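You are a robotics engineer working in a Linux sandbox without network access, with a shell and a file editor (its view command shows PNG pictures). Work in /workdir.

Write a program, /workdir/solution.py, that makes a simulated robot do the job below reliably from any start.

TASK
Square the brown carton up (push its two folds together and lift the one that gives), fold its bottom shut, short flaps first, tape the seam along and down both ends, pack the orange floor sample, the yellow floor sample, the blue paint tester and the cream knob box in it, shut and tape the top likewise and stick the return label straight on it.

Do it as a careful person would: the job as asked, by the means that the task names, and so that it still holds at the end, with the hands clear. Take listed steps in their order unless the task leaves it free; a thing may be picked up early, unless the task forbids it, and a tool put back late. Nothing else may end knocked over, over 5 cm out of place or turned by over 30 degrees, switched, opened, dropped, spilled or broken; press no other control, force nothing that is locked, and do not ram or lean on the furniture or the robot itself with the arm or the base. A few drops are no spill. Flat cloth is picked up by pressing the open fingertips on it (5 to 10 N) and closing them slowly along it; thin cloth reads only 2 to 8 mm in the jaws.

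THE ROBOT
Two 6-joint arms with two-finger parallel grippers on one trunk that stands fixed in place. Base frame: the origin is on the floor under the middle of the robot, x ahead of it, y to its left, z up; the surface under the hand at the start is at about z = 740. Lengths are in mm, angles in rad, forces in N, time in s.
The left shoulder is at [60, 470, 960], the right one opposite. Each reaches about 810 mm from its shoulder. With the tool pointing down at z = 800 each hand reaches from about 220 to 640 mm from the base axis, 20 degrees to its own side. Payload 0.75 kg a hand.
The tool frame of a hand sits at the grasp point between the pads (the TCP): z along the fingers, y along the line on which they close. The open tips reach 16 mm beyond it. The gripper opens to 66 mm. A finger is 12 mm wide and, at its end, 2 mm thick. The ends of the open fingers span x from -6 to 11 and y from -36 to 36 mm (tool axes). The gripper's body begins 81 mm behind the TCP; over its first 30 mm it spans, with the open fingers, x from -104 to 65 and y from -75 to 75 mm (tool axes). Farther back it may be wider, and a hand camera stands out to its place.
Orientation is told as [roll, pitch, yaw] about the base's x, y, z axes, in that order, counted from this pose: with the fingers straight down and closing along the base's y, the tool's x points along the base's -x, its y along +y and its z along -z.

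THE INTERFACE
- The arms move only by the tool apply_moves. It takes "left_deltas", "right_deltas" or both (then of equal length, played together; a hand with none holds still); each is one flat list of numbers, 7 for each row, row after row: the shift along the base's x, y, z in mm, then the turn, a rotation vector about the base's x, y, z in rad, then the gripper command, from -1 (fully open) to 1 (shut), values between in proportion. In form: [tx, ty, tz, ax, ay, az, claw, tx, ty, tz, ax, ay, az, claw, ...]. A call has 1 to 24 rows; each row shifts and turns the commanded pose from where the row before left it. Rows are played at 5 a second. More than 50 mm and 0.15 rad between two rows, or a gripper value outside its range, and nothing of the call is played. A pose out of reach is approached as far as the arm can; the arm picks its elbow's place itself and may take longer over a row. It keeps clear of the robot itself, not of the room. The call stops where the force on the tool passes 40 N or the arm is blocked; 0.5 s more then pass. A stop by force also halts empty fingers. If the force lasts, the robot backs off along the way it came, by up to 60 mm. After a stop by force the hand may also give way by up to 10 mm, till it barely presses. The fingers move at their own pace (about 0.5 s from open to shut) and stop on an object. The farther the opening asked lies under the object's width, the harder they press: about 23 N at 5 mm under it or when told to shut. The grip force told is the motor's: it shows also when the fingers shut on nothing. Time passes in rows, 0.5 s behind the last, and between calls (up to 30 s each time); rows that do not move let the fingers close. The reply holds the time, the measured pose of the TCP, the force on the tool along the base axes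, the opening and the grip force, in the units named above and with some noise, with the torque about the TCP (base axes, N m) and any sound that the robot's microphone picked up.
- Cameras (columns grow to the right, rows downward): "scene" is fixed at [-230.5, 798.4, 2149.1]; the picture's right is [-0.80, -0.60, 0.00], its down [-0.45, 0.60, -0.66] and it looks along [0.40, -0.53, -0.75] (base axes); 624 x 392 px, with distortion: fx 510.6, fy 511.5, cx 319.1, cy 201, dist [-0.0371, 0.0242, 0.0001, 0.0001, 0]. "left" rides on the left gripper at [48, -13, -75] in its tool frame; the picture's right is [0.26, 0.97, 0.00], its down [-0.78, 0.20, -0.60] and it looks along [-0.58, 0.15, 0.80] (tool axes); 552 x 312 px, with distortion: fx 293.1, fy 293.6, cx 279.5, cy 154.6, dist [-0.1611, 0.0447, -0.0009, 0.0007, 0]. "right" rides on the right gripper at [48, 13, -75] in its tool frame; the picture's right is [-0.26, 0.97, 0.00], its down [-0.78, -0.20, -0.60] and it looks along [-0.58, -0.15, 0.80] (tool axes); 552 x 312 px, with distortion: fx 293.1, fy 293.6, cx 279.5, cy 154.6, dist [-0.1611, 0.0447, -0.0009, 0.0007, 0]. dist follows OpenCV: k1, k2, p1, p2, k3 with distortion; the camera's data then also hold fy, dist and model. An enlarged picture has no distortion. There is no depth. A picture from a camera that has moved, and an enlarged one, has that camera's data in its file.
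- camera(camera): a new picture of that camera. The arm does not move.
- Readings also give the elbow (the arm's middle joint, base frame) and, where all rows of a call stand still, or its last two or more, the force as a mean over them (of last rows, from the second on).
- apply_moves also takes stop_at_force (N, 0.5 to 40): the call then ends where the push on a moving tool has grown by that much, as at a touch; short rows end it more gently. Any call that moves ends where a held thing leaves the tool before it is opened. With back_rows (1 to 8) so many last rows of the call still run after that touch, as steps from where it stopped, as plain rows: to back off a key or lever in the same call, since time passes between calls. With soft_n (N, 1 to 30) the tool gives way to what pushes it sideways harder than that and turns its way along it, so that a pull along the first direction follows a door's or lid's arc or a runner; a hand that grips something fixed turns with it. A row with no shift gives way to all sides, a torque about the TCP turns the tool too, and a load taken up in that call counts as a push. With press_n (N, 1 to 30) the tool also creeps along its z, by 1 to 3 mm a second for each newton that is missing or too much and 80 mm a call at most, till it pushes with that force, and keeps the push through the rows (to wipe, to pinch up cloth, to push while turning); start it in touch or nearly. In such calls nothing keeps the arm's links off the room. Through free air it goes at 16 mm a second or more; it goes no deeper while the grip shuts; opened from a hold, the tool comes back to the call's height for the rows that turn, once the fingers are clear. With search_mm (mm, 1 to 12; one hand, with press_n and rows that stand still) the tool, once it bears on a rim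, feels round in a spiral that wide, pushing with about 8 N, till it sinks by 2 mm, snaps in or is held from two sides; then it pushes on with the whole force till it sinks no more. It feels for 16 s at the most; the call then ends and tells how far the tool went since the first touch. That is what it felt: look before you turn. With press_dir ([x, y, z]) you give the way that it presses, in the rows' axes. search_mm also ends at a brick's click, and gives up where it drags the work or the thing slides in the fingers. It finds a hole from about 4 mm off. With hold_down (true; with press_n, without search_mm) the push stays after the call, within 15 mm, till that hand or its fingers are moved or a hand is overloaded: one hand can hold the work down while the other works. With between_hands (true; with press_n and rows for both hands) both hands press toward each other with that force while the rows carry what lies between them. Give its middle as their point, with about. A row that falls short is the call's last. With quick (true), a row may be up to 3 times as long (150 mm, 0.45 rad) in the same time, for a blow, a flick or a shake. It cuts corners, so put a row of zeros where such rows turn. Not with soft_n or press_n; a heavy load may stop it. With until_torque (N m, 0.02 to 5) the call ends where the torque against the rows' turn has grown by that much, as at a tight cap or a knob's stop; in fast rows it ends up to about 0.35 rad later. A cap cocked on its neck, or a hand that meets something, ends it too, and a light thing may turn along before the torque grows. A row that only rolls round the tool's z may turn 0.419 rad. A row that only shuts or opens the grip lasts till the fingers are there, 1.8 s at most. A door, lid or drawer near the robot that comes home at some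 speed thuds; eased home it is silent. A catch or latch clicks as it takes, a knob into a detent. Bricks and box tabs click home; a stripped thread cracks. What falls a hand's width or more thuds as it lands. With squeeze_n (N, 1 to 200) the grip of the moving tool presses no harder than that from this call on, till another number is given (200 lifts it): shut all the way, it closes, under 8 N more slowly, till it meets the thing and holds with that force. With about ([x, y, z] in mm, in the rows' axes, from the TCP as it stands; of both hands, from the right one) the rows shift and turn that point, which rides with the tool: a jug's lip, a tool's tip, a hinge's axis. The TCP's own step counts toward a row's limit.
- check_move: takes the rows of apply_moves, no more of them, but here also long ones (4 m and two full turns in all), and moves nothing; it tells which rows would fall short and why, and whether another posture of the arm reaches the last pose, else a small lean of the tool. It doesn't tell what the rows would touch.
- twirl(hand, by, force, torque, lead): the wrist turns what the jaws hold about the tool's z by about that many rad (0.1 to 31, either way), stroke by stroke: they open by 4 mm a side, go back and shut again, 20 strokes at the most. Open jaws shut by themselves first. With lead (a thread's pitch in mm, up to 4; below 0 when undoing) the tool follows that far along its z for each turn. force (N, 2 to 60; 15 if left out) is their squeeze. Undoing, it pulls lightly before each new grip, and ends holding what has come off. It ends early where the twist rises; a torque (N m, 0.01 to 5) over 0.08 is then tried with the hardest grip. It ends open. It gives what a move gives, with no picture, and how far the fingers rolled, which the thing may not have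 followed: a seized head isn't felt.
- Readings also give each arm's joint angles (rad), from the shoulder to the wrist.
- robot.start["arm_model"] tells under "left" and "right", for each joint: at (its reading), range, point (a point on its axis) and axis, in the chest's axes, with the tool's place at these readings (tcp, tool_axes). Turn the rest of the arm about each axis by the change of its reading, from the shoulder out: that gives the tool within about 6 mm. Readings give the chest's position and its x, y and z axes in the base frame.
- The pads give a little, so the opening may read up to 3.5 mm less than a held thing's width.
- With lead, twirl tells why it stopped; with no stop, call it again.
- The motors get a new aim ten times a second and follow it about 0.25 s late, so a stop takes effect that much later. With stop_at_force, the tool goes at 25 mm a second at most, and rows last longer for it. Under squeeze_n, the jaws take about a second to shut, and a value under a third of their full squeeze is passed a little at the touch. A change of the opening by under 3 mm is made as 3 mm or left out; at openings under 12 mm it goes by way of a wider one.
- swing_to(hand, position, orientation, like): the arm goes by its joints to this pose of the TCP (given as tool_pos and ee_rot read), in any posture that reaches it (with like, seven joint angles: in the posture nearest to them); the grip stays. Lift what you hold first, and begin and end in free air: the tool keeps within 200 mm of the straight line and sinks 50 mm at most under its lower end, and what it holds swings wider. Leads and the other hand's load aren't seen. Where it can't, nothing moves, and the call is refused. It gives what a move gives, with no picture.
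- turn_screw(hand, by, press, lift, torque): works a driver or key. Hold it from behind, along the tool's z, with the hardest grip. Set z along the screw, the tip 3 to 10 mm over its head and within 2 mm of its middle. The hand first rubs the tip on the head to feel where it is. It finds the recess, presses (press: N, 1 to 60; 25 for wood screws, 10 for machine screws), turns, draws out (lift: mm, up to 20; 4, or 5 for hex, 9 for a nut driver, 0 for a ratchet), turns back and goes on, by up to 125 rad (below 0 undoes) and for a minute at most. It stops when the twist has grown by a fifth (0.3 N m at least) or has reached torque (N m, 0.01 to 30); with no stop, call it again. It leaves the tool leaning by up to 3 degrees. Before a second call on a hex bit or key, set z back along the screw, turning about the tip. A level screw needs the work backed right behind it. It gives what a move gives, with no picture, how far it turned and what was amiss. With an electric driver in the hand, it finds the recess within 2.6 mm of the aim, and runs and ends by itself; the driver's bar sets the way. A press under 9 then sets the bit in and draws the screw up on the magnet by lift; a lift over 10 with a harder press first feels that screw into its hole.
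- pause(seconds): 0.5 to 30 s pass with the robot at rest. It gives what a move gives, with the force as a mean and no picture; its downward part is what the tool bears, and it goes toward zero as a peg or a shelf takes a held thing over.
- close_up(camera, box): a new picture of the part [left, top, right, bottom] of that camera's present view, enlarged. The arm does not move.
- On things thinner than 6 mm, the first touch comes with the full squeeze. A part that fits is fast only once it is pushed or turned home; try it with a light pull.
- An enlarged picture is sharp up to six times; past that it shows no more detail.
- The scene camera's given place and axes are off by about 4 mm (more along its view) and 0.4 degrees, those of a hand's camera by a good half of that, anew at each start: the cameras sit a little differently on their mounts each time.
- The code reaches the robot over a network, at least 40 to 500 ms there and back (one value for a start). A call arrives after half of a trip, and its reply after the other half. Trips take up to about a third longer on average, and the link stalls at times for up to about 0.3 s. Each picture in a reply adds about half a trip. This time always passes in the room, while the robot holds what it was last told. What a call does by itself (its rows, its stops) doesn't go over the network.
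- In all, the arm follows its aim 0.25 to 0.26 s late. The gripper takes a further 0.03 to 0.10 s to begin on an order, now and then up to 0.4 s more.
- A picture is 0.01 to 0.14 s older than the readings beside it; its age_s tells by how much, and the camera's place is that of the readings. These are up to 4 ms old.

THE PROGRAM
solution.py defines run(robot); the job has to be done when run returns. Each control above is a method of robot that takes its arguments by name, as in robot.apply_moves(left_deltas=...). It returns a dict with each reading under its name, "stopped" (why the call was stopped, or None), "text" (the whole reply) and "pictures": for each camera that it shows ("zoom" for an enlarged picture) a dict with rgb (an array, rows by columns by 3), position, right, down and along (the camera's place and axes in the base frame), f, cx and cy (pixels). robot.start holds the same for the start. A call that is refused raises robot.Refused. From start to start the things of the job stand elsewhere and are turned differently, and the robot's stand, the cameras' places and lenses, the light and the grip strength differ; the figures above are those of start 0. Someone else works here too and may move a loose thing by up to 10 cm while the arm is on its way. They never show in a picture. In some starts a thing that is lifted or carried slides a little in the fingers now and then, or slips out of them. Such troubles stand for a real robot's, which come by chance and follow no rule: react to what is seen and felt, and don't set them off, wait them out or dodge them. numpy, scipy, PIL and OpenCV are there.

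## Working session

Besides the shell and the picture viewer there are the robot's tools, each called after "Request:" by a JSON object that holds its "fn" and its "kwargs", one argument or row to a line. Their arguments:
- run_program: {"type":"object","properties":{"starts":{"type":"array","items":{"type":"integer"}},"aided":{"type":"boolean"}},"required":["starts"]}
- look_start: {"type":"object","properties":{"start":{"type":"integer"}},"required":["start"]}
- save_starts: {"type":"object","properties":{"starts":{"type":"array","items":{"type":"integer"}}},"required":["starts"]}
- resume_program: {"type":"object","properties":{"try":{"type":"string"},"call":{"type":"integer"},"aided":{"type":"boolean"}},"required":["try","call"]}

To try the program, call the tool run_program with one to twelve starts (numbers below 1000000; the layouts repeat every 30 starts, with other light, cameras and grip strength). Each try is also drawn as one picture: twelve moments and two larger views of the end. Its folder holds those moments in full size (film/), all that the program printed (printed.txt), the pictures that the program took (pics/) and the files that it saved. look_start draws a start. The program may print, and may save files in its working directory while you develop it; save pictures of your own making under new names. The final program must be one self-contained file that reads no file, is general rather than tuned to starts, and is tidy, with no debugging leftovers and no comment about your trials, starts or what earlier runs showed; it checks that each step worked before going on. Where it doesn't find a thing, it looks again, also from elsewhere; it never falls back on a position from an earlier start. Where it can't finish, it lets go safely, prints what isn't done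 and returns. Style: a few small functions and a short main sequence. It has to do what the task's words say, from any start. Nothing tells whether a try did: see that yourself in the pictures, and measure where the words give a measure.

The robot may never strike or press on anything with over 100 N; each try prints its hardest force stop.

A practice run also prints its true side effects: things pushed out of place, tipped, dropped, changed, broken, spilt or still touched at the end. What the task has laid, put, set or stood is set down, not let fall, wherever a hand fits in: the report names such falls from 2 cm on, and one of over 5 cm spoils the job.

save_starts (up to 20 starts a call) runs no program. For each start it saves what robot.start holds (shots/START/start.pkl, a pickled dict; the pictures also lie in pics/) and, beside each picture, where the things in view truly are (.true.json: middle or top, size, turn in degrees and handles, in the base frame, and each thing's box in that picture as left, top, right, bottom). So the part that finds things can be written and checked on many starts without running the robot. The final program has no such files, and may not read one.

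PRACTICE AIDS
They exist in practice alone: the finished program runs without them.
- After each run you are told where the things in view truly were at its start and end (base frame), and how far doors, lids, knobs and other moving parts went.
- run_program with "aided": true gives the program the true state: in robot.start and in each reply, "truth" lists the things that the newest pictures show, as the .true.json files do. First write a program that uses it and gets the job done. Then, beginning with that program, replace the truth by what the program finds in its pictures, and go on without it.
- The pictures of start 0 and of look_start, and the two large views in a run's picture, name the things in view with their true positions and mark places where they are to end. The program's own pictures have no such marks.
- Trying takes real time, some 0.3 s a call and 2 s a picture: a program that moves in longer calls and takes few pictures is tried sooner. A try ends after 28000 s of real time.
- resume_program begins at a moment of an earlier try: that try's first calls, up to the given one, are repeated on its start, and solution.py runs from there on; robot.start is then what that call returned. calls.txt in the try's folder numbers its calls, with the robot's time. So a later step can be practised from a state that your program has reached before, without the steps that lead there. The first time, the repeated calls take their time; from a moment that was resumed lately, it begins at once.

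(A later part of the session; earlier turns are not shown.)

```bash
cd /workdir; ls; ls src tmp | head -150; wc -l src/*.py
```

```text
__pycache__
build.py
core.py
dev.py
fake.py
fake2.py
geo.py
harness.py
lib.py
pics
prog.py
runs
shots
sight.py
solution.py
src
start0
steps.py
tmp
src:
1_poses.py
2_solids.py
3_sight.py
4_arms.py
5_survey.py
6_carton.py

tmp:
075_start20.pkl
075_start9.pkl
a.png
b.png
c1.py
c2.py
cal.py
cal2.py
cmdlog
col.py
devlog
e1.py
f.py
fitk.py
fitplat.py
g.py
k.py
klog.txt
lay.py
m0.png
m12.png
m18.png
m24.png
m6.png
mont.py
off.py
plan.py
plans.py
rect.py
sheet.py
sv.py
t.py
t1.py
t2.py
t3.py
t4.py
t5.py
t6.py
t7.py
t8.py
t9.py
v.sh
  129 src/1_poses.py
  141 src/2_solids.py
  216 src/3_sight.py
  209 src/4_arms.py
  172 src/5_survey.py
  240 src/6_carton.py
 1107 total
```

```bash
cd /workdir; cat src/1_poses.py src/2_solids.py
```

```text
"""Erects a flat carton, tapes its bottom, packs four things in it, tapes its top and labels it.

Lengths are in mm, angles in degrees, forces in N; a pose is a 4 x 4 matrix.
"""
from itertools import islice

import cv2
import numpy as np
from scipy.spatial.transform import Rotation

LEFT, RIGHT = HANDS = "left", "right"
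SIDE = {LEFT: 1, RIGHT: -1}
TABLE = 740.0
OPEN = 66.0


class Trouble(Exception):
    """Something did not work."""


# ---------------------------------------------------------------- poses

def shift(x=0.0, y=0.0, z=0.0):
    pose = np.eye(4)
    pose[:3, 3] = x, y, z
    return pose


def turn(axis, degrees):
    i, j = {"x": (1, 2), "y": (2, 0), "z": (0, 1)}[axis]
    c, s = np.cos(np.radians(degrees)), np.sin(np.radians(degrees))
    pose = np.eye(4)
    pose[i, i], pose[i, j], pose[j, i], pose[j, j] = c, -s, s, c
    return pose


def sincos(degrees):
    return np.sin(np.radians(degrees)), np.cos(np.radians(degrees))


def pose_of(position, rotation):
    pose = shift(*position)
    pose[:3, :3] = rotation
    return pose


def on_table(x, y, yaw):
    return shift(x, y, TABLE) @ turn("z", yaw)


def yaw_of(pose):
    return np.degrees(np.arctan2(pose[1, 0], pose[0, 0]))


def inverse(pose):
    return pose_of(-pose[:3, :3].T @ pose[:3, 3], pose[:3, :3].T)


def apply(pose, points):
    return np.asarray(points, float) @ pose[:3, :3].T + pose[:3, 3]


def step_between(a, b):
    """Shift and rotation vector (rad), in the base's axes, that lead from pose a to pose b."""
    return np.r_[b[:3, 3] - a[:3, 3], Rotation.from_matrix(b[:3, :3] @ a[:3, :3].T).as_rotvec()]


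def stepped(pose, step):
    return pose_of(pose[:3, 3] + step[:3], Rotation.from_rotvec(step[3:]).as_matrix() @ pose[:3, :3])


def nudge(values):
    """The pose of a small shift (mm) and turn (degrees)."""
    return pose_of(values[:3], Rotation.from_rotvec(values[3:], degrees=True).as_matrix())


def lean(azimuth, tilt, roll=0.0):
    """Fingers tilted from straight down toward an azimuth; with no roll they are side by side."""
    return turn("z", azimuth) @ turn("y", 180 - tilt) @ turn("z", roll)


def tip_at(point, attitude, side=0.0):
    """Tool pose that puts the fingertips' middle, or the spot `side` mm along their line, on a point."""
    return shift(*point) @ attitude @ shift(-2, -side, -16)


# ---------------------------------------------------------------- kinematics

UPPER_ARM, FOREARM, WRIST, CRANK = 305.85, 300.0, 199.8, 11.22
JOINT_LOW = np.array([-168, -98, 8, -168, -99, -167])
JOINT_HIGH = np.array([168, 64, 172, 168, 120, 167])
FRICTION_LAG = np.array([0.17, 0.55, 0.4, 0.2, 0.22, 0.2])
STIFFNESS = np.array([78, 250, 240, 30, 85, 20]) * 1000


def shoulder(hand):
    return np.array([60, 470 * SIDE[hand], 960.0])


def links(hand, q):
    """Poses of the upper arm, the forearm and the tool at these joint angles."""
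    upper = shift(*shoulder(hand)) @ turn("z", q[0]) @ turn("y", q[1] + CRANK)
    fore = upper @ shift(z=UPPER_ARM) @ turn("y", q[2] - CRANK) @ turn("z", q[3])
    return upper, fore, fore @ shift(z=FOREARM) @ turn("y", q[4]) @ turn("z", q[5]) @ shift(z=WRIST)


def posture(hand, pose):
    """Joint angles for a tool pose; a stretched arm where it is out of reach."""
    w = apply(pose, [0, 0, -WRIST]) - shoulder(hand)
    d = min(np.linalg.norm(w), UPPER_ARM + FOREARM - 1e-6)
    bend = 180 - np.degrees(np.arccos((UPPER_ARM**2 + FOREARM**2 - d * d) / (2 * UPPER_ARM * FOREARM)))
    rise = np.arccos((UPPER_ARM**2 + d * d - FOREARM**2) / (2 * UPPER_ARM * d))
    q0, q1 = np.degrees([np.arctan2(w[1], w[0]), np.arctan2(np.hypot(w[0], w[1]), w[2]) - rise])
    m = (turn("z", q0) @ turn("y", q1 + bend)).T @ pose
    wrist = np.arctan2(m[1, 2], m[0, 2]), np.arccos(np.clip(m[2, 2], -1, 1)), np.arctan2(m[2, 1], -m[2, 0])
    return np.array([q0, q1 - CRANK, bend + CRANK, *np.degrees(wrist)])


def deflection(hand, q, force, point):
    """Degrees by which the joints' aims must lead for a point of the tool to exert a force."""
    if not np.any(force):
        return np.zeros(6)
    spots = np.array([apply(links(hand, q + np.degrees(1e-4) * way)[2], point) for way in np.eye(7, 6)])
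    return np.degrees((spots[:6] - spots[6]) @ force / 1e-4 / STIFFNESS)


def joint_room(q):
    """Degrees to the nearest joint limit; a nearly straight elbow or wrist counts as one."""
    return min((q - JOINT_LOW).min(), (JOINT_HIGH - q).min(), q[2] - CRANK - 12, q[4] - 4)


# ---------------------------------------------------------------- solids: boxes, each a pose scaled to the unit cube

def block(low, high):
    low, high = np.array(low, float), np.array(high, float)
    return shift(*(low + high) / 2) @ np.diag([*np.abs(high - low) / 2, 1])


def upright(x, y, length, width, low, high):
    return block([x - length / 2, y - width / 2, low], [x + length / 2, y + width / 2, high])


def halves(solids):
    return np.linalg.norm(solids[:, :3, :3], axis=1)


def corners(solids):
    signs = np.array([[x, y, z, 1] for x in (-1, 1) for y in (-1, 1) for z in (-1, 1)])
    return (signs @ solids.transpose(0, 2, 1))[..., :3].reshape(-1, 3)


def gaps(points, solids):
    """The distance of each point from each solid; below zero inside."""
    half = halves(solids)[:, None]
    outside = np.abs((points - solids[:, None, :3, 3]) @ (solids[:, :3, :3] / half)) - half
    return np.linalg.norm(np.maximum(outside, 0), axis=2) + np.minimum(outside.max(2), 0)


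def hidden(points, eye, solids, margin):
    """Which points the solids, grown by a margin, hide from an eye."""
    inverses = np.linalg.inv(solids)
    half = 1 + margin / halves(solids)[:, None]
    start = (inverses[:, :3, :3] @ eye + inverses[:, :3, 3])[:, None]
    ray = (points - eye) @ inverses[:, :3, :3].transpose(0, 2, 1) + 1e-9
    one, other = (-half - start) / ray, (half - start) / ray
    enter, leave = np.minimum(one, other).max(2), np.maximum(one, other).min(2)
    return ((enter < leave) & (enter > 0) & (enter < 1 - 1.5 / np.linalg.norm(points - eye, axis=1))).any(0)


class Outline:
    """Samples along the edges of solids, but for flush joints; of a round solid, along its upper rim."""

    def __init__(self, solids, spacing, rounds=()):
        owners, places = [], []
        for number, half in enumerate(halves(solids)):
            if number in rounds:
                count = int(np.pi * half[0] / spacing) * 2
                pairs = [[[*sincos(360 * k / count + ahead), 1] for ahead in (0, 2)] for k in range(count)]
            else:
                pairs = [[np.roll([along + ahead / half[axis], a, b], axis) for ahead in (0, 1)]
                         for axis in np.flatnonzero(half > 5) for a in (-1, 1) for b in (-1, 1)
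                         for along in np.linspace(-1, 1, 2 * max(2, int(2 * half[axis] / spacing)) + 1)[1::2]]
            owners += [number] * len(pairs)
            places += pairs
        self.owners, self.places = np.array(owners), np.array(places).transpose(1, 0, 2)
        keep = (gaps(self.on(solids)[0], solids) < 0.4).sum(0) == 1
        self.owners, self.places = self.owners[keep], self.places[:, keep]

    def on(self, solids):
        """The samples, and for each a point a little further along its edge."""
        return np.einsum("nij,knj->kni", solids[self.owners, :3, :3], self.places) + solids[self.owners, :3, 3]


def hand_solids(hand, opening):
    """The gripper in its tool frame: twelve slices of the fingers, then rail, body and cameras."""
    solids = []
    for front, back in ((16, 8), (8, -4), (-4, -20), (-20, -38), (-38, -55), (-55, -81)):
        flare = min((16 - (front + back) / 2) / 71, 1)
        solids += [block([-4 - 18 * flare, side * opening / 2, front],
                         [8 + 19 * flare, side * (opening / 2 + 2 + 26 * flare), back]) for side in (1, -1)]
    return np.array(solids + [upright(-5, 0, 60, 150, -105, -81), upright(0, 0, 70, 70, -215, -105),
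                              upright(-85, 0, 46, 44, -140, -83), upright(-50, 0, 40, 44, -140, -115),
                              upright(50, -13 * SIDE[hand], 30, 28, -92, -62)])


def arm_solids(hand, q, gripper):
    upper, fore, tool = links(hand, q)
    return np.array([*tool @ gripper, fore @ upright(0, 0, 56, 56, 0, FOREARM),
                     upper @ upright(0, 0, 70, 70, 0, UPPER_ARM)])


FURNITURE = np.array([block([250, -900, 700], [950, 600, TABLE]), block([-200, -700, 500], [175, 700, 822])])


# ---------------------------------------------------------------- the things

class Thing:
    """Boxes that follow from a few values: x, y and yaw on a base, then the angles of any joints."""

    def __init__(self, name, boxes=(), rounds=(), colour=None, turning=90, values=(0, 0, 0)):
        self.name, self.boxes, self.rounds, self.colour, self.turning = name, np.array(boxes), rounds, colour, turning
        self.values, self.base = np.array(values, float), shift(z=TABLE)

    def shape(self, joints):
        return self.boxes

    def pose(self, values=None):
        x, y, yaw = (self.values if values is None else values)[:3]
        return self.base @ shift(x, y) @ turn("z", yaw)

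    def solids(self, values=None):
        return self.pose(values) @ self.shape((self.values if values is None else values)[3:])


class Carton(Thing):
    """The carton: x runs across the seam, y along it. Lying, its open end faces -x; standing, upward.

    Its joints are the angle between its walls, then the near, right, far and left flap of that end.
    """

    def __init__(self):
        super().__init__("carton", values=(0, 0, 0, 2, 0, 0, 0, 0))
        self.pitch, self.sealed = 0, False

    def shape(self, joints):
        wall, *flaps = joints
        sin, cos = sincos(wall)
        solids, corner = [], turn("y", self.pitch) @ turn("z", -90) @ shift(-110 - 80 * cos, 0, -80 * sin)
        for k, flap in enumerate(flaps):
            length, hinge, bend = (160, 47, 180 - wall) if k % 2 else (220, 50.5, wall)
            solids += [corner @ block([0, -hinge, -3], [length, hinge, 0])]
            solids += [corner @ shift(y=end * hinge) @ turn("x", end * angle)
                       @ block([3, 0, -3], [length - 3, end * 80, 0]) for end, angle in ((-1, flap), (1, 90 * self.sealed))]
            corner = corner @ shift(length) @ turn("y", -bend)
        return shift(z=self.height(wall)) @ np.array(solids)

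    def height(self, wall=90):
        """Of its middle above the table."""
        return (53.5 if self.sealed else 130.5) if self.pitch else 3 + 80 * sincos(wall)[0]


def make_things():
    """The label on its feeder, the tape gun (hub, roll, roller, handle) and the goods, as they are packed."""
    return [Thing("label", [upright(0, 0, 114, 76, 74.4, 75), upright(30, 0, 110, 117, 0, 72.5)], (), "white", 60),
            Thing("tape gun", [upright(0, 0, 74.5, 74.5, 50, 55), upright(0, 0, 107, 107, 5, 54),
                               upright(103, -59.5, 23, 23, 3, 55), upright(-124, -27, 130, 18, 10, 46)], (0, 1, 2), "red"),
            Thing("orange sample", [upright(0, 0, 100, 50, 0, 20)], (), "orange"),
            Thing("yellow sample", [upright(0, 0, 120, 48, 0, 20)], (), "yellow"),
            Thing("knob box", [upright(0, 0, 70, 45, 0, 38)], (), "white"),
            Thing("paint tester", [upright(0, 0, 54, 54, 0, 41)], (0,), "blue", 0)]
```

```bash
cd /workdir; cat src/3_sight.py src/4_arms.py
```

```text
# ---------------------------------------------------------------- pictures

def grid(*axes):
    return np.stack(np.meshgrid(*axes, indexing="ij"), -1).reshape(-1, len(axes))


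def span(reach, step):
    return np.arange(-(reach // step), reach // step + 1) * step


def normals_of(pixels):
    tangent = pixels[1] - pixels[0]
    return tangent[..., ::-1] * [1, -1] / (np.linalg.norm(tangent, axis=-1, keepdims=True) + 1e-9)


def contrast(slopes, normals):
    """How clearly an edge with these normals shows in the colour slopes."""
    across = ((slopes[..., :3] * normals[..., :1] + slopes[..., 3:] * normals[..., 1:])**2).sum(-1)
    return np.maximum(np.sqrt(across) - 1.5 * np.sqrt(np.abs((slopes**2).sum(-1) - across)), 0)


class View:
    """A picture with its camera, and the parts of the robot that stand in its way."""

    def __init__(self, picture):
        axes = np.column_stack([picture["right"], picture["down"], picture["along"]])
        self.pose = self.told = pose_of(picture["position"], Rotation.from_matrix(axes).as_matrix())
        self.rgb, self.blockers = np.array(picture["rgb"]), np.zeros((0, 4, 4))
        self.focus = np.array([picture["f"], picture.get("fy", picture["f"])])
        self.centre = np.array([picture["cx"], picture["cy"]])
        self.bend = picture.get("dist", np.zeros(5))
        self.size = np.array(self.rgb.shape[1::-1])
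        tone = cv2.GaussianBlur(np.log(self.rgb.astype(np.float32) + 25), (0, 0), 0.7)
        self.slopes = np.dstack([cv2.Sobel(tone, -1, 1, 0), cv2.Sobel(tone, -1, 0, 1)]) / 8

    def project(self, points, pose=None):
        local = apply(inverse(self.pose if pose is None else pose), points)
        depth = np.maximum(local[..., 2], 1)
        x, y = np.clip(local[..., 0] / depth, -3, 3), np.clip(local[..., 1] / depth, -3, 3)
        k1, k2, p1, p2, k3 = self.bend
        r = x * x + y * y
        return self.centre + self.focus * np.stack([x * k + 2 * p1 * x * y + p2 * (r + 2 * x * x),
                                                    y * k + 2 * p2 * x * y + p1 * (r + 2 * y * y)], -1)

    def scale(self, point):
        """Pixels to the millimetre."""
        return self.focus[0] / np.linalg.norm(point - self.pose[:3, 3])

    def frames(self, pixels):
        return ((pixels > 3) & (pixels < self.size - 4)).all(-1)

    def shows(self, points, solids=()):
        seen = self.frames(self.project(points))
        for obstacles, margin in ((self.pose @ self.blockers, 2.0), (solids, -0.2)):
            if len(obstacles) and seen.any():
                seen[seen] = ~hidden(points[seen], self.pose[:3, 3], obstacles, margin)
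        return seen

    def at(self, image, pixels):
        columns, rows = np.moveaxis(np.clip(np.rint(pixels), 0, self.size - 1).astype(int), -1, 0)
        return image[rows, columns]

    def edges(self, slack):
        """For eight directions, how surely an edge runs within some pixels: from 0 to 1."""
        strength = [contrast(self.slopes, np.float32(sincos(90 - 22.5 * k))) for k in range(8)]
        wide = cv2.dilate(np.dstack(strength), np.ones((2 * int(slack) + 1,) * 2, np.uint8))
        wide = cv2.GaussianBlur(wide, (0, 0), 0.5 + slack / 3)
        return wide / (wide + 0.04)

    def support(self, edges, pixels):
        """How much better than chance rows of projected samples lie on edges."""
        normals = normals_of(pixels)
        bins = np.rint(np.arctan2(normals[..., 1], normals[..., 0]) * 8 / np.pi).astype(int) % 8
        columns, rows = np.moveaxis(np.clip(np.rint(pixels[0]), 0, self.size - 1).astype(int), -1, 0)
        return ((edges[rows, columns, bins] - 0.2) * self.frames(pixels[0])).sum(-1)

    def match(self, points, solids, reach):
        """The samples in sight, their normals, the nearest clear edge point along each, and its weight."""
        seen = self.shows(points[0], solids)
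        pixels = self.project(points[:, seen])
        normals, steps = normals_of(pixels), span(reach + 1, 0.5)
        if not seen.any():
            return seen, normals, pixels[0], np.zeros(0)
        line = pixels[0][:, None] + steps[:, None] * normals[:, None]
        lines = np.float32([line + k * normals[:, None, ::-1] * [1, -1] for k in (-1.5, 0, 1.5)])
        profile = sum(contrast(cv2.remap(self.slopes, one, None, cv2.INTER_LINEAR), normals[:, None]) for one in lines) / 3
        before, here, after = profile[:, :-2], profile[:, 1:-1], profile[:, 2:]
        clear = here / (here + 0.06) * (here >= before) * (here > after) * (here > 0.012)
        best = np.arange(len(line)), (clear * np.exp(-(steps[1:-1] / reach)**2)).argmax(1)
        peak = (after - before) / (2 * (2 * here - before - after) + 1e-6)
        offset = steps[1:-1][best[1]] + 0.5 * np.clip(peak[best], -1, 1)
        return seen, normals, pixels[0] + offset[:, None] * normals, clear[best]

    def tints(self, points):
        """Redness, yellowness and brightness at points, each against the table's; NaN where it is black."""
        image = cv2.GaussianBlur(self.rgb.astype(np.float32), (0, 0), 0.8) + 8
        pixels = self.project(grid(range(300, 760, 10), range(-600, 400, 10), [TABLE]))
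        wood = self.at(image, pixels[self.frames(pixels)])
        wood = wood[(wood[:, 0] > 1.25 * wood[:, 2]) & (wood[:, 0] > 58)]
        pixels = self.project(points)
        logs = np.log(self.at(image, pixels) / (np.median(wood, 0) if len(wood) > 30 else [172, 129, 90]))
        logs[~self.frames(pixels) | (logs.max(-1) < -1)] = np.nan
        red, green, blue = np.moveaxis(logs, -1, 0)
        return red - green, green - blue, green


COLOURS = {"white": lambda red, yellow, light: (abs(red + 0.28) < 0.14) & (yellow < -0.13) & (light > 0.15),
           "red": lambda red, yellow, light: (red > 0.45) & (yellow < 0.12),
           "blue": lambda red, yellow, light: red < -0.43,
           "yellow": lambda red, yellow, light: (yellow > 0.18) & (red < 0.03),
           "orange": lambda red, yellow, light: (red + 0.3 * np.maximum(light, 0) > 0.13) & (yellow > -0.1)}


def coloured(views, colour, points, solids=()):
    """For each point, the share of the views in which it has a colour."""
    votes, voters = 0.0, 0.3
    for view in views:
        tints = view.tints(points)
        seen = np.isfinite(tints[0])
        if len(solids):
            seen &= ~hidden(points, view.pose[:3, 3], solids, 4.0)
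        votes, voters = votes + (seen & COLOURS[colour](*tints)), voters + seen
    return votes / voters


# ---------------------------------------------------------------- fitting things to pictures

def solve(views, matches, outline, model, values, prior, spread, tolerance):
    """One robust Gauss-Newton step; the model gives the cameras' poses and the solids for its values."""
    def misfit(trial):
        poses, solids = model(trial)
        points = outline.on(solids)[0]
        return np.concatenate([((view.project(points[seen], pose) - targets) * normals).sum(1)
                               for view, pose, (seen, normals, targets, _) in zip(views, poses, matches)])

    errors, ways = misfit(values), np.diag(spread)[spread > 0]
    slopes = np.array([(misfit(values + 1e-3 * way) - errors) / 1e-3 for way in ways])
    weighted = slopes * np.concatenate([match[3] for match in matches]) / (1 + (errors / tolerance)**2)
    pull = (values - prior)[spread > 0] / spread[spread > 0]
    return values - np.linalg.solve(weighted @ slopes.T + np.eye(len(ways)), weighted @ errors + pull) @ ways


def refine(views, outline, model, values, prior, spread, reaches, others=()):
    """Draws a model onto the nearest edges; gives its values and the share of its outline that lies on one."""
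    for reach in reaches:
        poses, solids = model(values)
        for view, pose in zip(views, poses):
            view.pose = pose
        matches = [view.match(outline.on(solids), np.array([*solids, *others]), reach) for view in views]
        values = solve(views, matches, outline, model, values, prior, np.array(spread, float), reach / 3)
    weights = np.concatenate([match[3] for match in matches])
    return values, (weights > 0).sum() / (len(weights) + 5)


def sweep(views, thing, outline, reach, yaws, step, others):
    """The values, on a grid of places and yaws, at which a thing's outline fits the views best."""
    moves = grid(span(reach, step), span(reach, step), [0])
    edges = [view.edges(0.6 * step * view.scale(thing.pose()[:3, 3])) for view in views]
    best = -np.inf, thing.values
    for yaw in yaws:
        values = np.r_[thing.values[:2], thing.values[2] + yaw, thing.values[3:]]
        solids, scores = thing.solids(values), 0
        points = outline.on(solids)
        for view, edge in zip(views, edges):
            seen = points[:, None, view.shows(points[0], np.array([*solids, *others]))]
            scores += view.support(edge, view.project(seen + (moves @ thing.base[:3, :3].T)[:, None]))
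        values[:2] += moves[scores.argmax(), :2]
        best = max(best, (scores.max(), values), key=lambda entry: entry[0])
    return best[1]


def swing(views, thing, outline, joints, others):
    """Sets each joint, within its (low, high) range, to the angle that fits the views best."""
    edges = [view.edges(2 * view.scale(thing.pose()[:3, 3])) for view in views]

    def score(values):
        solids = thing.solids(values)
        points = outline.on(solids)
        return sum(view.support(edge, view.project(points[:, view.shows(points[0], np.array([*solids, *others]))]))
                   for view, edge in zip(views, edges))

    for k, (low, high) in joints.items():
        thing.values = max((np.r_[thing.values[:k], angle, thing.values[k + 1:]]
                            for angle in np.arange(low, high + 1, 3)), key=score)


def locate(views, thing, reach, turning, joints=None, others=(), step=5):
    """Fits a thing to the views, starting from its present values, and tells how well it fits (0 to 1)."""
    joints = joints or {}
    size = np.linalg.norm(corners(thing.solids()) - thing.pose()[:3, 3], axis=1).max()
    for _ in range(2 if joints else 1):
        outline = Outline(thing.solids(), size / 9, thing.rounds)
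        thing.values = sweep(views, thing, outline, reach, span(turning, np.degrees(step / size) * 1.4), step, others)
        if joints:
            swing(views, thing, outline, joints, others)
    spread = [10, 10, 10 if turning else 0] + [10 * (k in joints) for k in range(3, len(thing.values))]
    poses, outline = [view.pose for view in views], Outline(thing.solids(), size / 25, thing.rounds)
    thing.values, fit = refine(views, outline, lambda values: (poses, thing.solids(values)), thing.values,
                               thing.values, spread, (step + 1, 4, 3, 2, 1.5), others)
    return fit


def align(view, solids):
    """Turns and shifts a camera of unsure pose until it sees solids where they are."""
    outline, edges, start = Outline(solids, 8), view.edges(1), view.pose
    points = outline.on(solids)[:, ::2]
    points, moves = points[:, view.shows(points[0], solids)], grid(span(36, 2), span(36, 2))
    scores = {roll: view.support(edges, view.project(points, start @ turn("z", roll))[:, None] + moves[:, None])
              for roll in span(6, 2)}
    roll = max(scores, key=lambda angle: scores[angle].max())
    right, down = np.degrees(moves[scores[roll].argmax()] / view.focus)
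    return refine([view], outline, lambda values: ([start @ nudge(values)], solids), np.array([0, 0, 0, down, -right, roll]),
                  np.zeros(6), [12, 12, 12, 4, 4, 4], (8, 6, 5, 4, 3, 2, 1.5))[1]


# ---------------------------------------------------------------- the arms

TIP = np.array([2, 0, 16.0])


class Arm:
    """One soft arm: what it reads, how far its joints read amiss, where it is meant to be, what it holds."""

    def __init__(self, hand, start):
        self.hand, self.side, self.reading = hand, SIDE[hand], start
        self.offset = np.zeros(6)
        self.mount = inverse(self.told()) @ View(start["pictures"][hand]).pose
        self.opening, self.contact = OPEN, TIP
        self.held, self.weight = np.zeros((0, 4, 4)), 0.0
        self.outline = Outline(self.solids(self.joints()), 20)
        self.resume()

    def told(self):
        rotation = Rotation.from_euler("xyz", self.reading[self.hand + "_ee_rot"]).as_matrix()
        return pose_of(self.reading[self.hand + "_tool_pos"], rotation) @ turn("y", 180)

    def joints(self):
        q = np.degrees(self.reading[self.hand + "_joint angles"])[[0, 1, 3, 4, 5, 6]]
        return q * [-self.side, 1, 1, -self.side, 1, -self.side] + self.offset

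    def correction(self, q, offset):
        """What turns a pose as read at these joint readings into the true one."""
        return links(self.hand, q + offset)[2] @ inverse(links(self.hand, q)[2])

    def pose(self):
        return self.correction(self.joints() - self.offset, self.offset) @ self.told()

    def set_offset(self, offset):
        q = posture(self.hand, self.goal)
        self.goal, self.offset = links(self.hand, q - self.offset + offset)[2], offset

    def width(self):
        return self.reading[self.hand + "_gripper_width"]

    def solids(self, q, opening=None):
        return arm_solids(self.hand, q, hand_solids(self.hand, self.opening if opening is None else opening))

    def resume(self):
        """Takes the present pose for the goal, as the robot does after a stop."""
        self.goal, self.command = self.pose(), self.told()
        self.lead, self.force = np.zeros(6), np.zeros(3)

    def rows(self, poses, forces):
        """Rows for a path, each joint led by its friction lag and by its give under the loads."""
        q, rows = posture(self.hand, self.goal), []
        for pose, force in zip(poses, forces):
            before, q = q, posture(self.hand, pose)
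            self.lead = np.clip(self.lead + 4 * (q - before), -FRICTION_LAG, FRICTION_LAG)
            give = deflection(self.hand, q, force, self.contact)
            if self.weight:
                give += deflection(self.hand, q, [0, 0, self.weight], self.held[0, :3, 3])
            command = links(self.hand, q - self.offset + self.lead + give)[2]
            rows += [*step_between(self.command, command), 1 - 2 * self.opening / OPEN]
            self.command, self.goal, self.force = command, pose, force
        return [float(value) for value in rows]

    def clearance(self, postures, obstacles, opening=None):
        """At each posture, the least gap between the obstacles and the arm with what it holds."""
        gripper = hand_solids(self.hand, self.opening if opening is None else opening)
        load = Outline(self.held, 20).on(self.held)[0] if len(self.held) else np.zeros((0, 3))
        result = []
        for q in postures:
            points = np.r_[self.outline.on(arm_solids(self.hand, q, gripper))[0], apply(links(self.hand, q)[2], load)]
            rough = gaps(points[::8], obstacles).min(1)
            result.append(gaps(points, obstacles[rough < rough.min() + 60]).min())
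        return np.array(result)


def rest_pose(arm):
    return tip_at([300, 400 * arm.side, 1060], lean(0, 20))


class Cell:
    """The robot and what is known of the things before it."""

    def __init__(self, robot):
        self.robot, self.reply = robot, robot.start
        self.arms = self.left, self.right = [Arm(hand, robot.start) for hand in HANDS]
        self.carton, self.things = Carton(), []
        self.wall = min(-610, corners(self.right.solids(self.right.joints()))[:, 1].min() - 40)
        self.scene, self.errors = View(robot.start["pictures"]["scene"]), np.zeros((5, 6))

    def solids(self, but=()):
        return np.array([solid for thing in self.things if thing not in but for solid in thing.solids()]).reshape(-1, 4, 4)

    def fixtures(self, but=()):
        return np.array([FURNITURE[1], block([-200, self.wall - 100, 500], [950, self.wall, 1800]), *self.solids(but)])

    def obstacles(self, arm, but=()):
        other = self.right if arm is self.left else self.left
        return np.array([FURNITURE[0], *self.fixtures(but), *other.solids(other.joints()), *other.pose() @ other.held])

    def take(self, reply):
        self.reply = self.left.reading = self.right.reading = reply

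    def move(self, paths, step=30.0, free=True, wait=0, push=None, **options):
        """Takes each arm through its poses. `free` says that they end touching nothing firm; `push` gives for
        an arm the force that it exerts at each pose, or at all of them. Tells whether a sought touch came."""
        forces = {arm: np.broadcast_to((push or {}).get(arm, arm.force), (len(paths[arm]), 3)) for arm in paths}
        poses, pushes = {arm: [arm.goal] for arm in paths}, {arm: [arm.force] for arm in paths}
        for i, targets in enumerate(zip(*paths.values())):
            steps = {arm: step_between(poses[arm][-1], target) for arm, target in zip(paths, targets)}
            count = 1 + int(max(max(np.linalg.norm(s[:3]) / step, np.linalg.norm(s[3:]) / 0.11,
                                    np.linalg.norm(forces[arm][i] - pushes[arm][-1]) / 2.5) for arm, s in steps.items()))
            for arm in paths:
                poses[arm] += [stepped(poses[arm][-1], steps[arm] * (k + 1) / count) for k in range(count)]
                pushes[arm] += list(np.linspace(pushes[arm][-1], forces[arm][i], count + 1)[1:])
        for arm in paths:
            poses[arm], pushes[arm] = (rows[arm][1:] + rows[arm][-1:] * wait for rows in (poses, pushes))
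        for k in range(0, len(poses[arm]), 24):
            deltas = {arm.hand + "_deltas": arm.rows(poses[arm][k:k + 24], pushes[arm][k:k + 24]) for arm in paths}
            self.take(self.robot.apply_moves(**deltas, **options))
            if self.reply["stopped"] or "out of reach" in self.reply["text"]:
                for arm in paths:
                    arm.resume()
                if "stop_at_force" in options:
                    return True
                raise Trouble(f"a move was stopped ({self.reply['stopped'] or 'out of reach'})")
        for arm in paths if free else ():
            arm.command = stepped(arm.command, step_between(arm.goal, arm.pose()))
        return False

    def go(self, arm, *poses, push=None, **options):
        return self.move({arm: list(poses)}, push=None if push is None else {arm: push}, **options)

    def settle(self, poses, step=30.0):
        """Takes arms to poses in free air and corrects until the readings agree."""
        for _ in range(3):
            self.move({arm: [pose] for arm, pose in poses.items()}, step=step)
            if max(np.linalg.norm((arm.pose() - pose)[:3, 3]) for arm, pose in poses.items()) < 1.5:
                break

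    def grip(self, openings, **options):
        for arm, opening in openings.items():
            arm.opening = opening
        self.move({arm: [arm.goal] for arm in openings}, wait=3, free=False, **options)

    def room(self, arm, poses, but=(), opening=None):
        """The least of the gaps (mm) and of the joints' rooms (half degrees) at these poses."""
        postures = [posture(arm.hand, pose) for pose in poses]
        joints = 2 * min(map(joint_room, postures))
        return joints if joints < 0 else min(joints, arm.clearance(postures, self.fixtures(but), opening).min())

    def route(self, arm, pose, but=()):
        """Poses on a way by the joints that keeps clear of everything, or None."""
        obstacles = self.obstacles(arm, but)
        ends = np.array([posture(arm.hand, end) for end in (arm.goal, pose)])
        rooms = arm.clearance(ends, obstacles)
        lifts = [(0, 0), (0, 80), (80, 0), (80, 80), (0, 180), (180, 0), (180, 180), (280, 280)]
        for via in ([], [rest_pose(arm)]):
            for first, last in lifts:
                stops = [posture(arm.hand, stop) for stop in (arm.goal, shift(z=first) @ arm.goal, *via, shift(z=last) @ pose, pose)]
                way = [q for a, b in zip(stops, stops[1:]) for q in np.linspace(a, b, int(np.ceil(np.abs(b - a) / [3, 3, 4, 6, 5, 6]).max()) + 1)[1:]]
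                path = np.array([links(arm.hand, q)[2] for q in way]).reshape(-1, 4, 4)
                need = np.min([np.minimum(room - 3 + 0.2 * np.linalg.norm(path[:, :3, 3] - end[:3, 3], axis=1), 25)
                               for room, end in zip(rooms, (arm.goal, pose))], 0)
                if all(arm.clearance([q], obstacles) >= least for q, least in zip(way, need)):
                    return [*path, pose]
        return None

    def travel(self, arm, pose, but=(), step=45.0):
        path = self.route(arm, pose, but)
        if path is None:
            raise Trouble(f"the {arm.hand} hand has no free way")
        self.go(arm, *path, step=step)

    def view(self, picture, arm=None):
        """A picture of the scene camera, or of the one on an arm, with its true pose."""
        blockers = np.concatenate([one.solids(one.joints(), one.width())[:12 if one is arm else None] for one in self.arms])
        view = View(picture)
        view.arm, view.joints = arm, arm and arm.joints() - arm.offset
        view.pose = self.camera_pose(view, self.errors)
        view.blockers = inverse(view.pose) @ blockers
        return view

    def camera_pose(self, view, errors):
        """`errors` holds in five rows each arm's joint offsets, each hand camera's error and the scene camera's."""
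        if view.arm is None:
            return self.scene.pose @ nudge(errors[4]) @ inverse(self.scene.pose) @ view.told
        k = self.arms.index(view.arm)
        return view.arm.correction(view.joints, errors[k]) @ view.told @ nudge(errors[2 + k])

    def hand_view(self, arm):
        return self.view(self.robot.camera(camera=arm.hand)["pictures"][arm.hand], arm)

    def scene_view(self, points):
        """An enlarged picture of the part of the scene that holds these points."""
        pixels = np.clip(self.scene.project(points), 0, self.scene.size - 1)
        box = [*np.maximum(pixels.min(0) - 12, 0), *np.minimum(pixels.max(0) + 12, self.scene.size)]
        return self.view(self.robot.close_up(camera="scene", box=[int(edge) for edge in box])["pictures"]["zoom"])

    def viewpoints(self, arm, target, distance, steepness=0.55):
        """Free poses, the easiest first, from which the hand's camera sees a point past the fingers."""
        sight = arm.mount[:3, :3] @ [0, -0.15, 0.99]
        attitudes = [lean(*angles) for angles in grid(range(-180, 180, 30), (0, 25, 50, 75), range(-135, 181, 45))]
        poses = [shift(*target) @ attitude @ shift(*-arm.mount[:3, 3] - distance * sight)
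                 for attitude in attitudes if (attitude[:3, :3] @ sight)[2] < -steepness]
        easy, obstacles = posture(arm.hand, rest_pose(arm)), self.obstacles(arm)
        options = [(posture(arm.hand, pose), pose) for pose in poses if 200 < pose[0, 3] < 620]
        for q, pose in sorted(options, key=lambda option: np.abs((option[0] - easy) * [2, 1, 1, 1, 1, 0.5]).sum()):
            if joint_room(q) > 10 and arm.clearance([q], obstacles) > 45:
                yield pose
```

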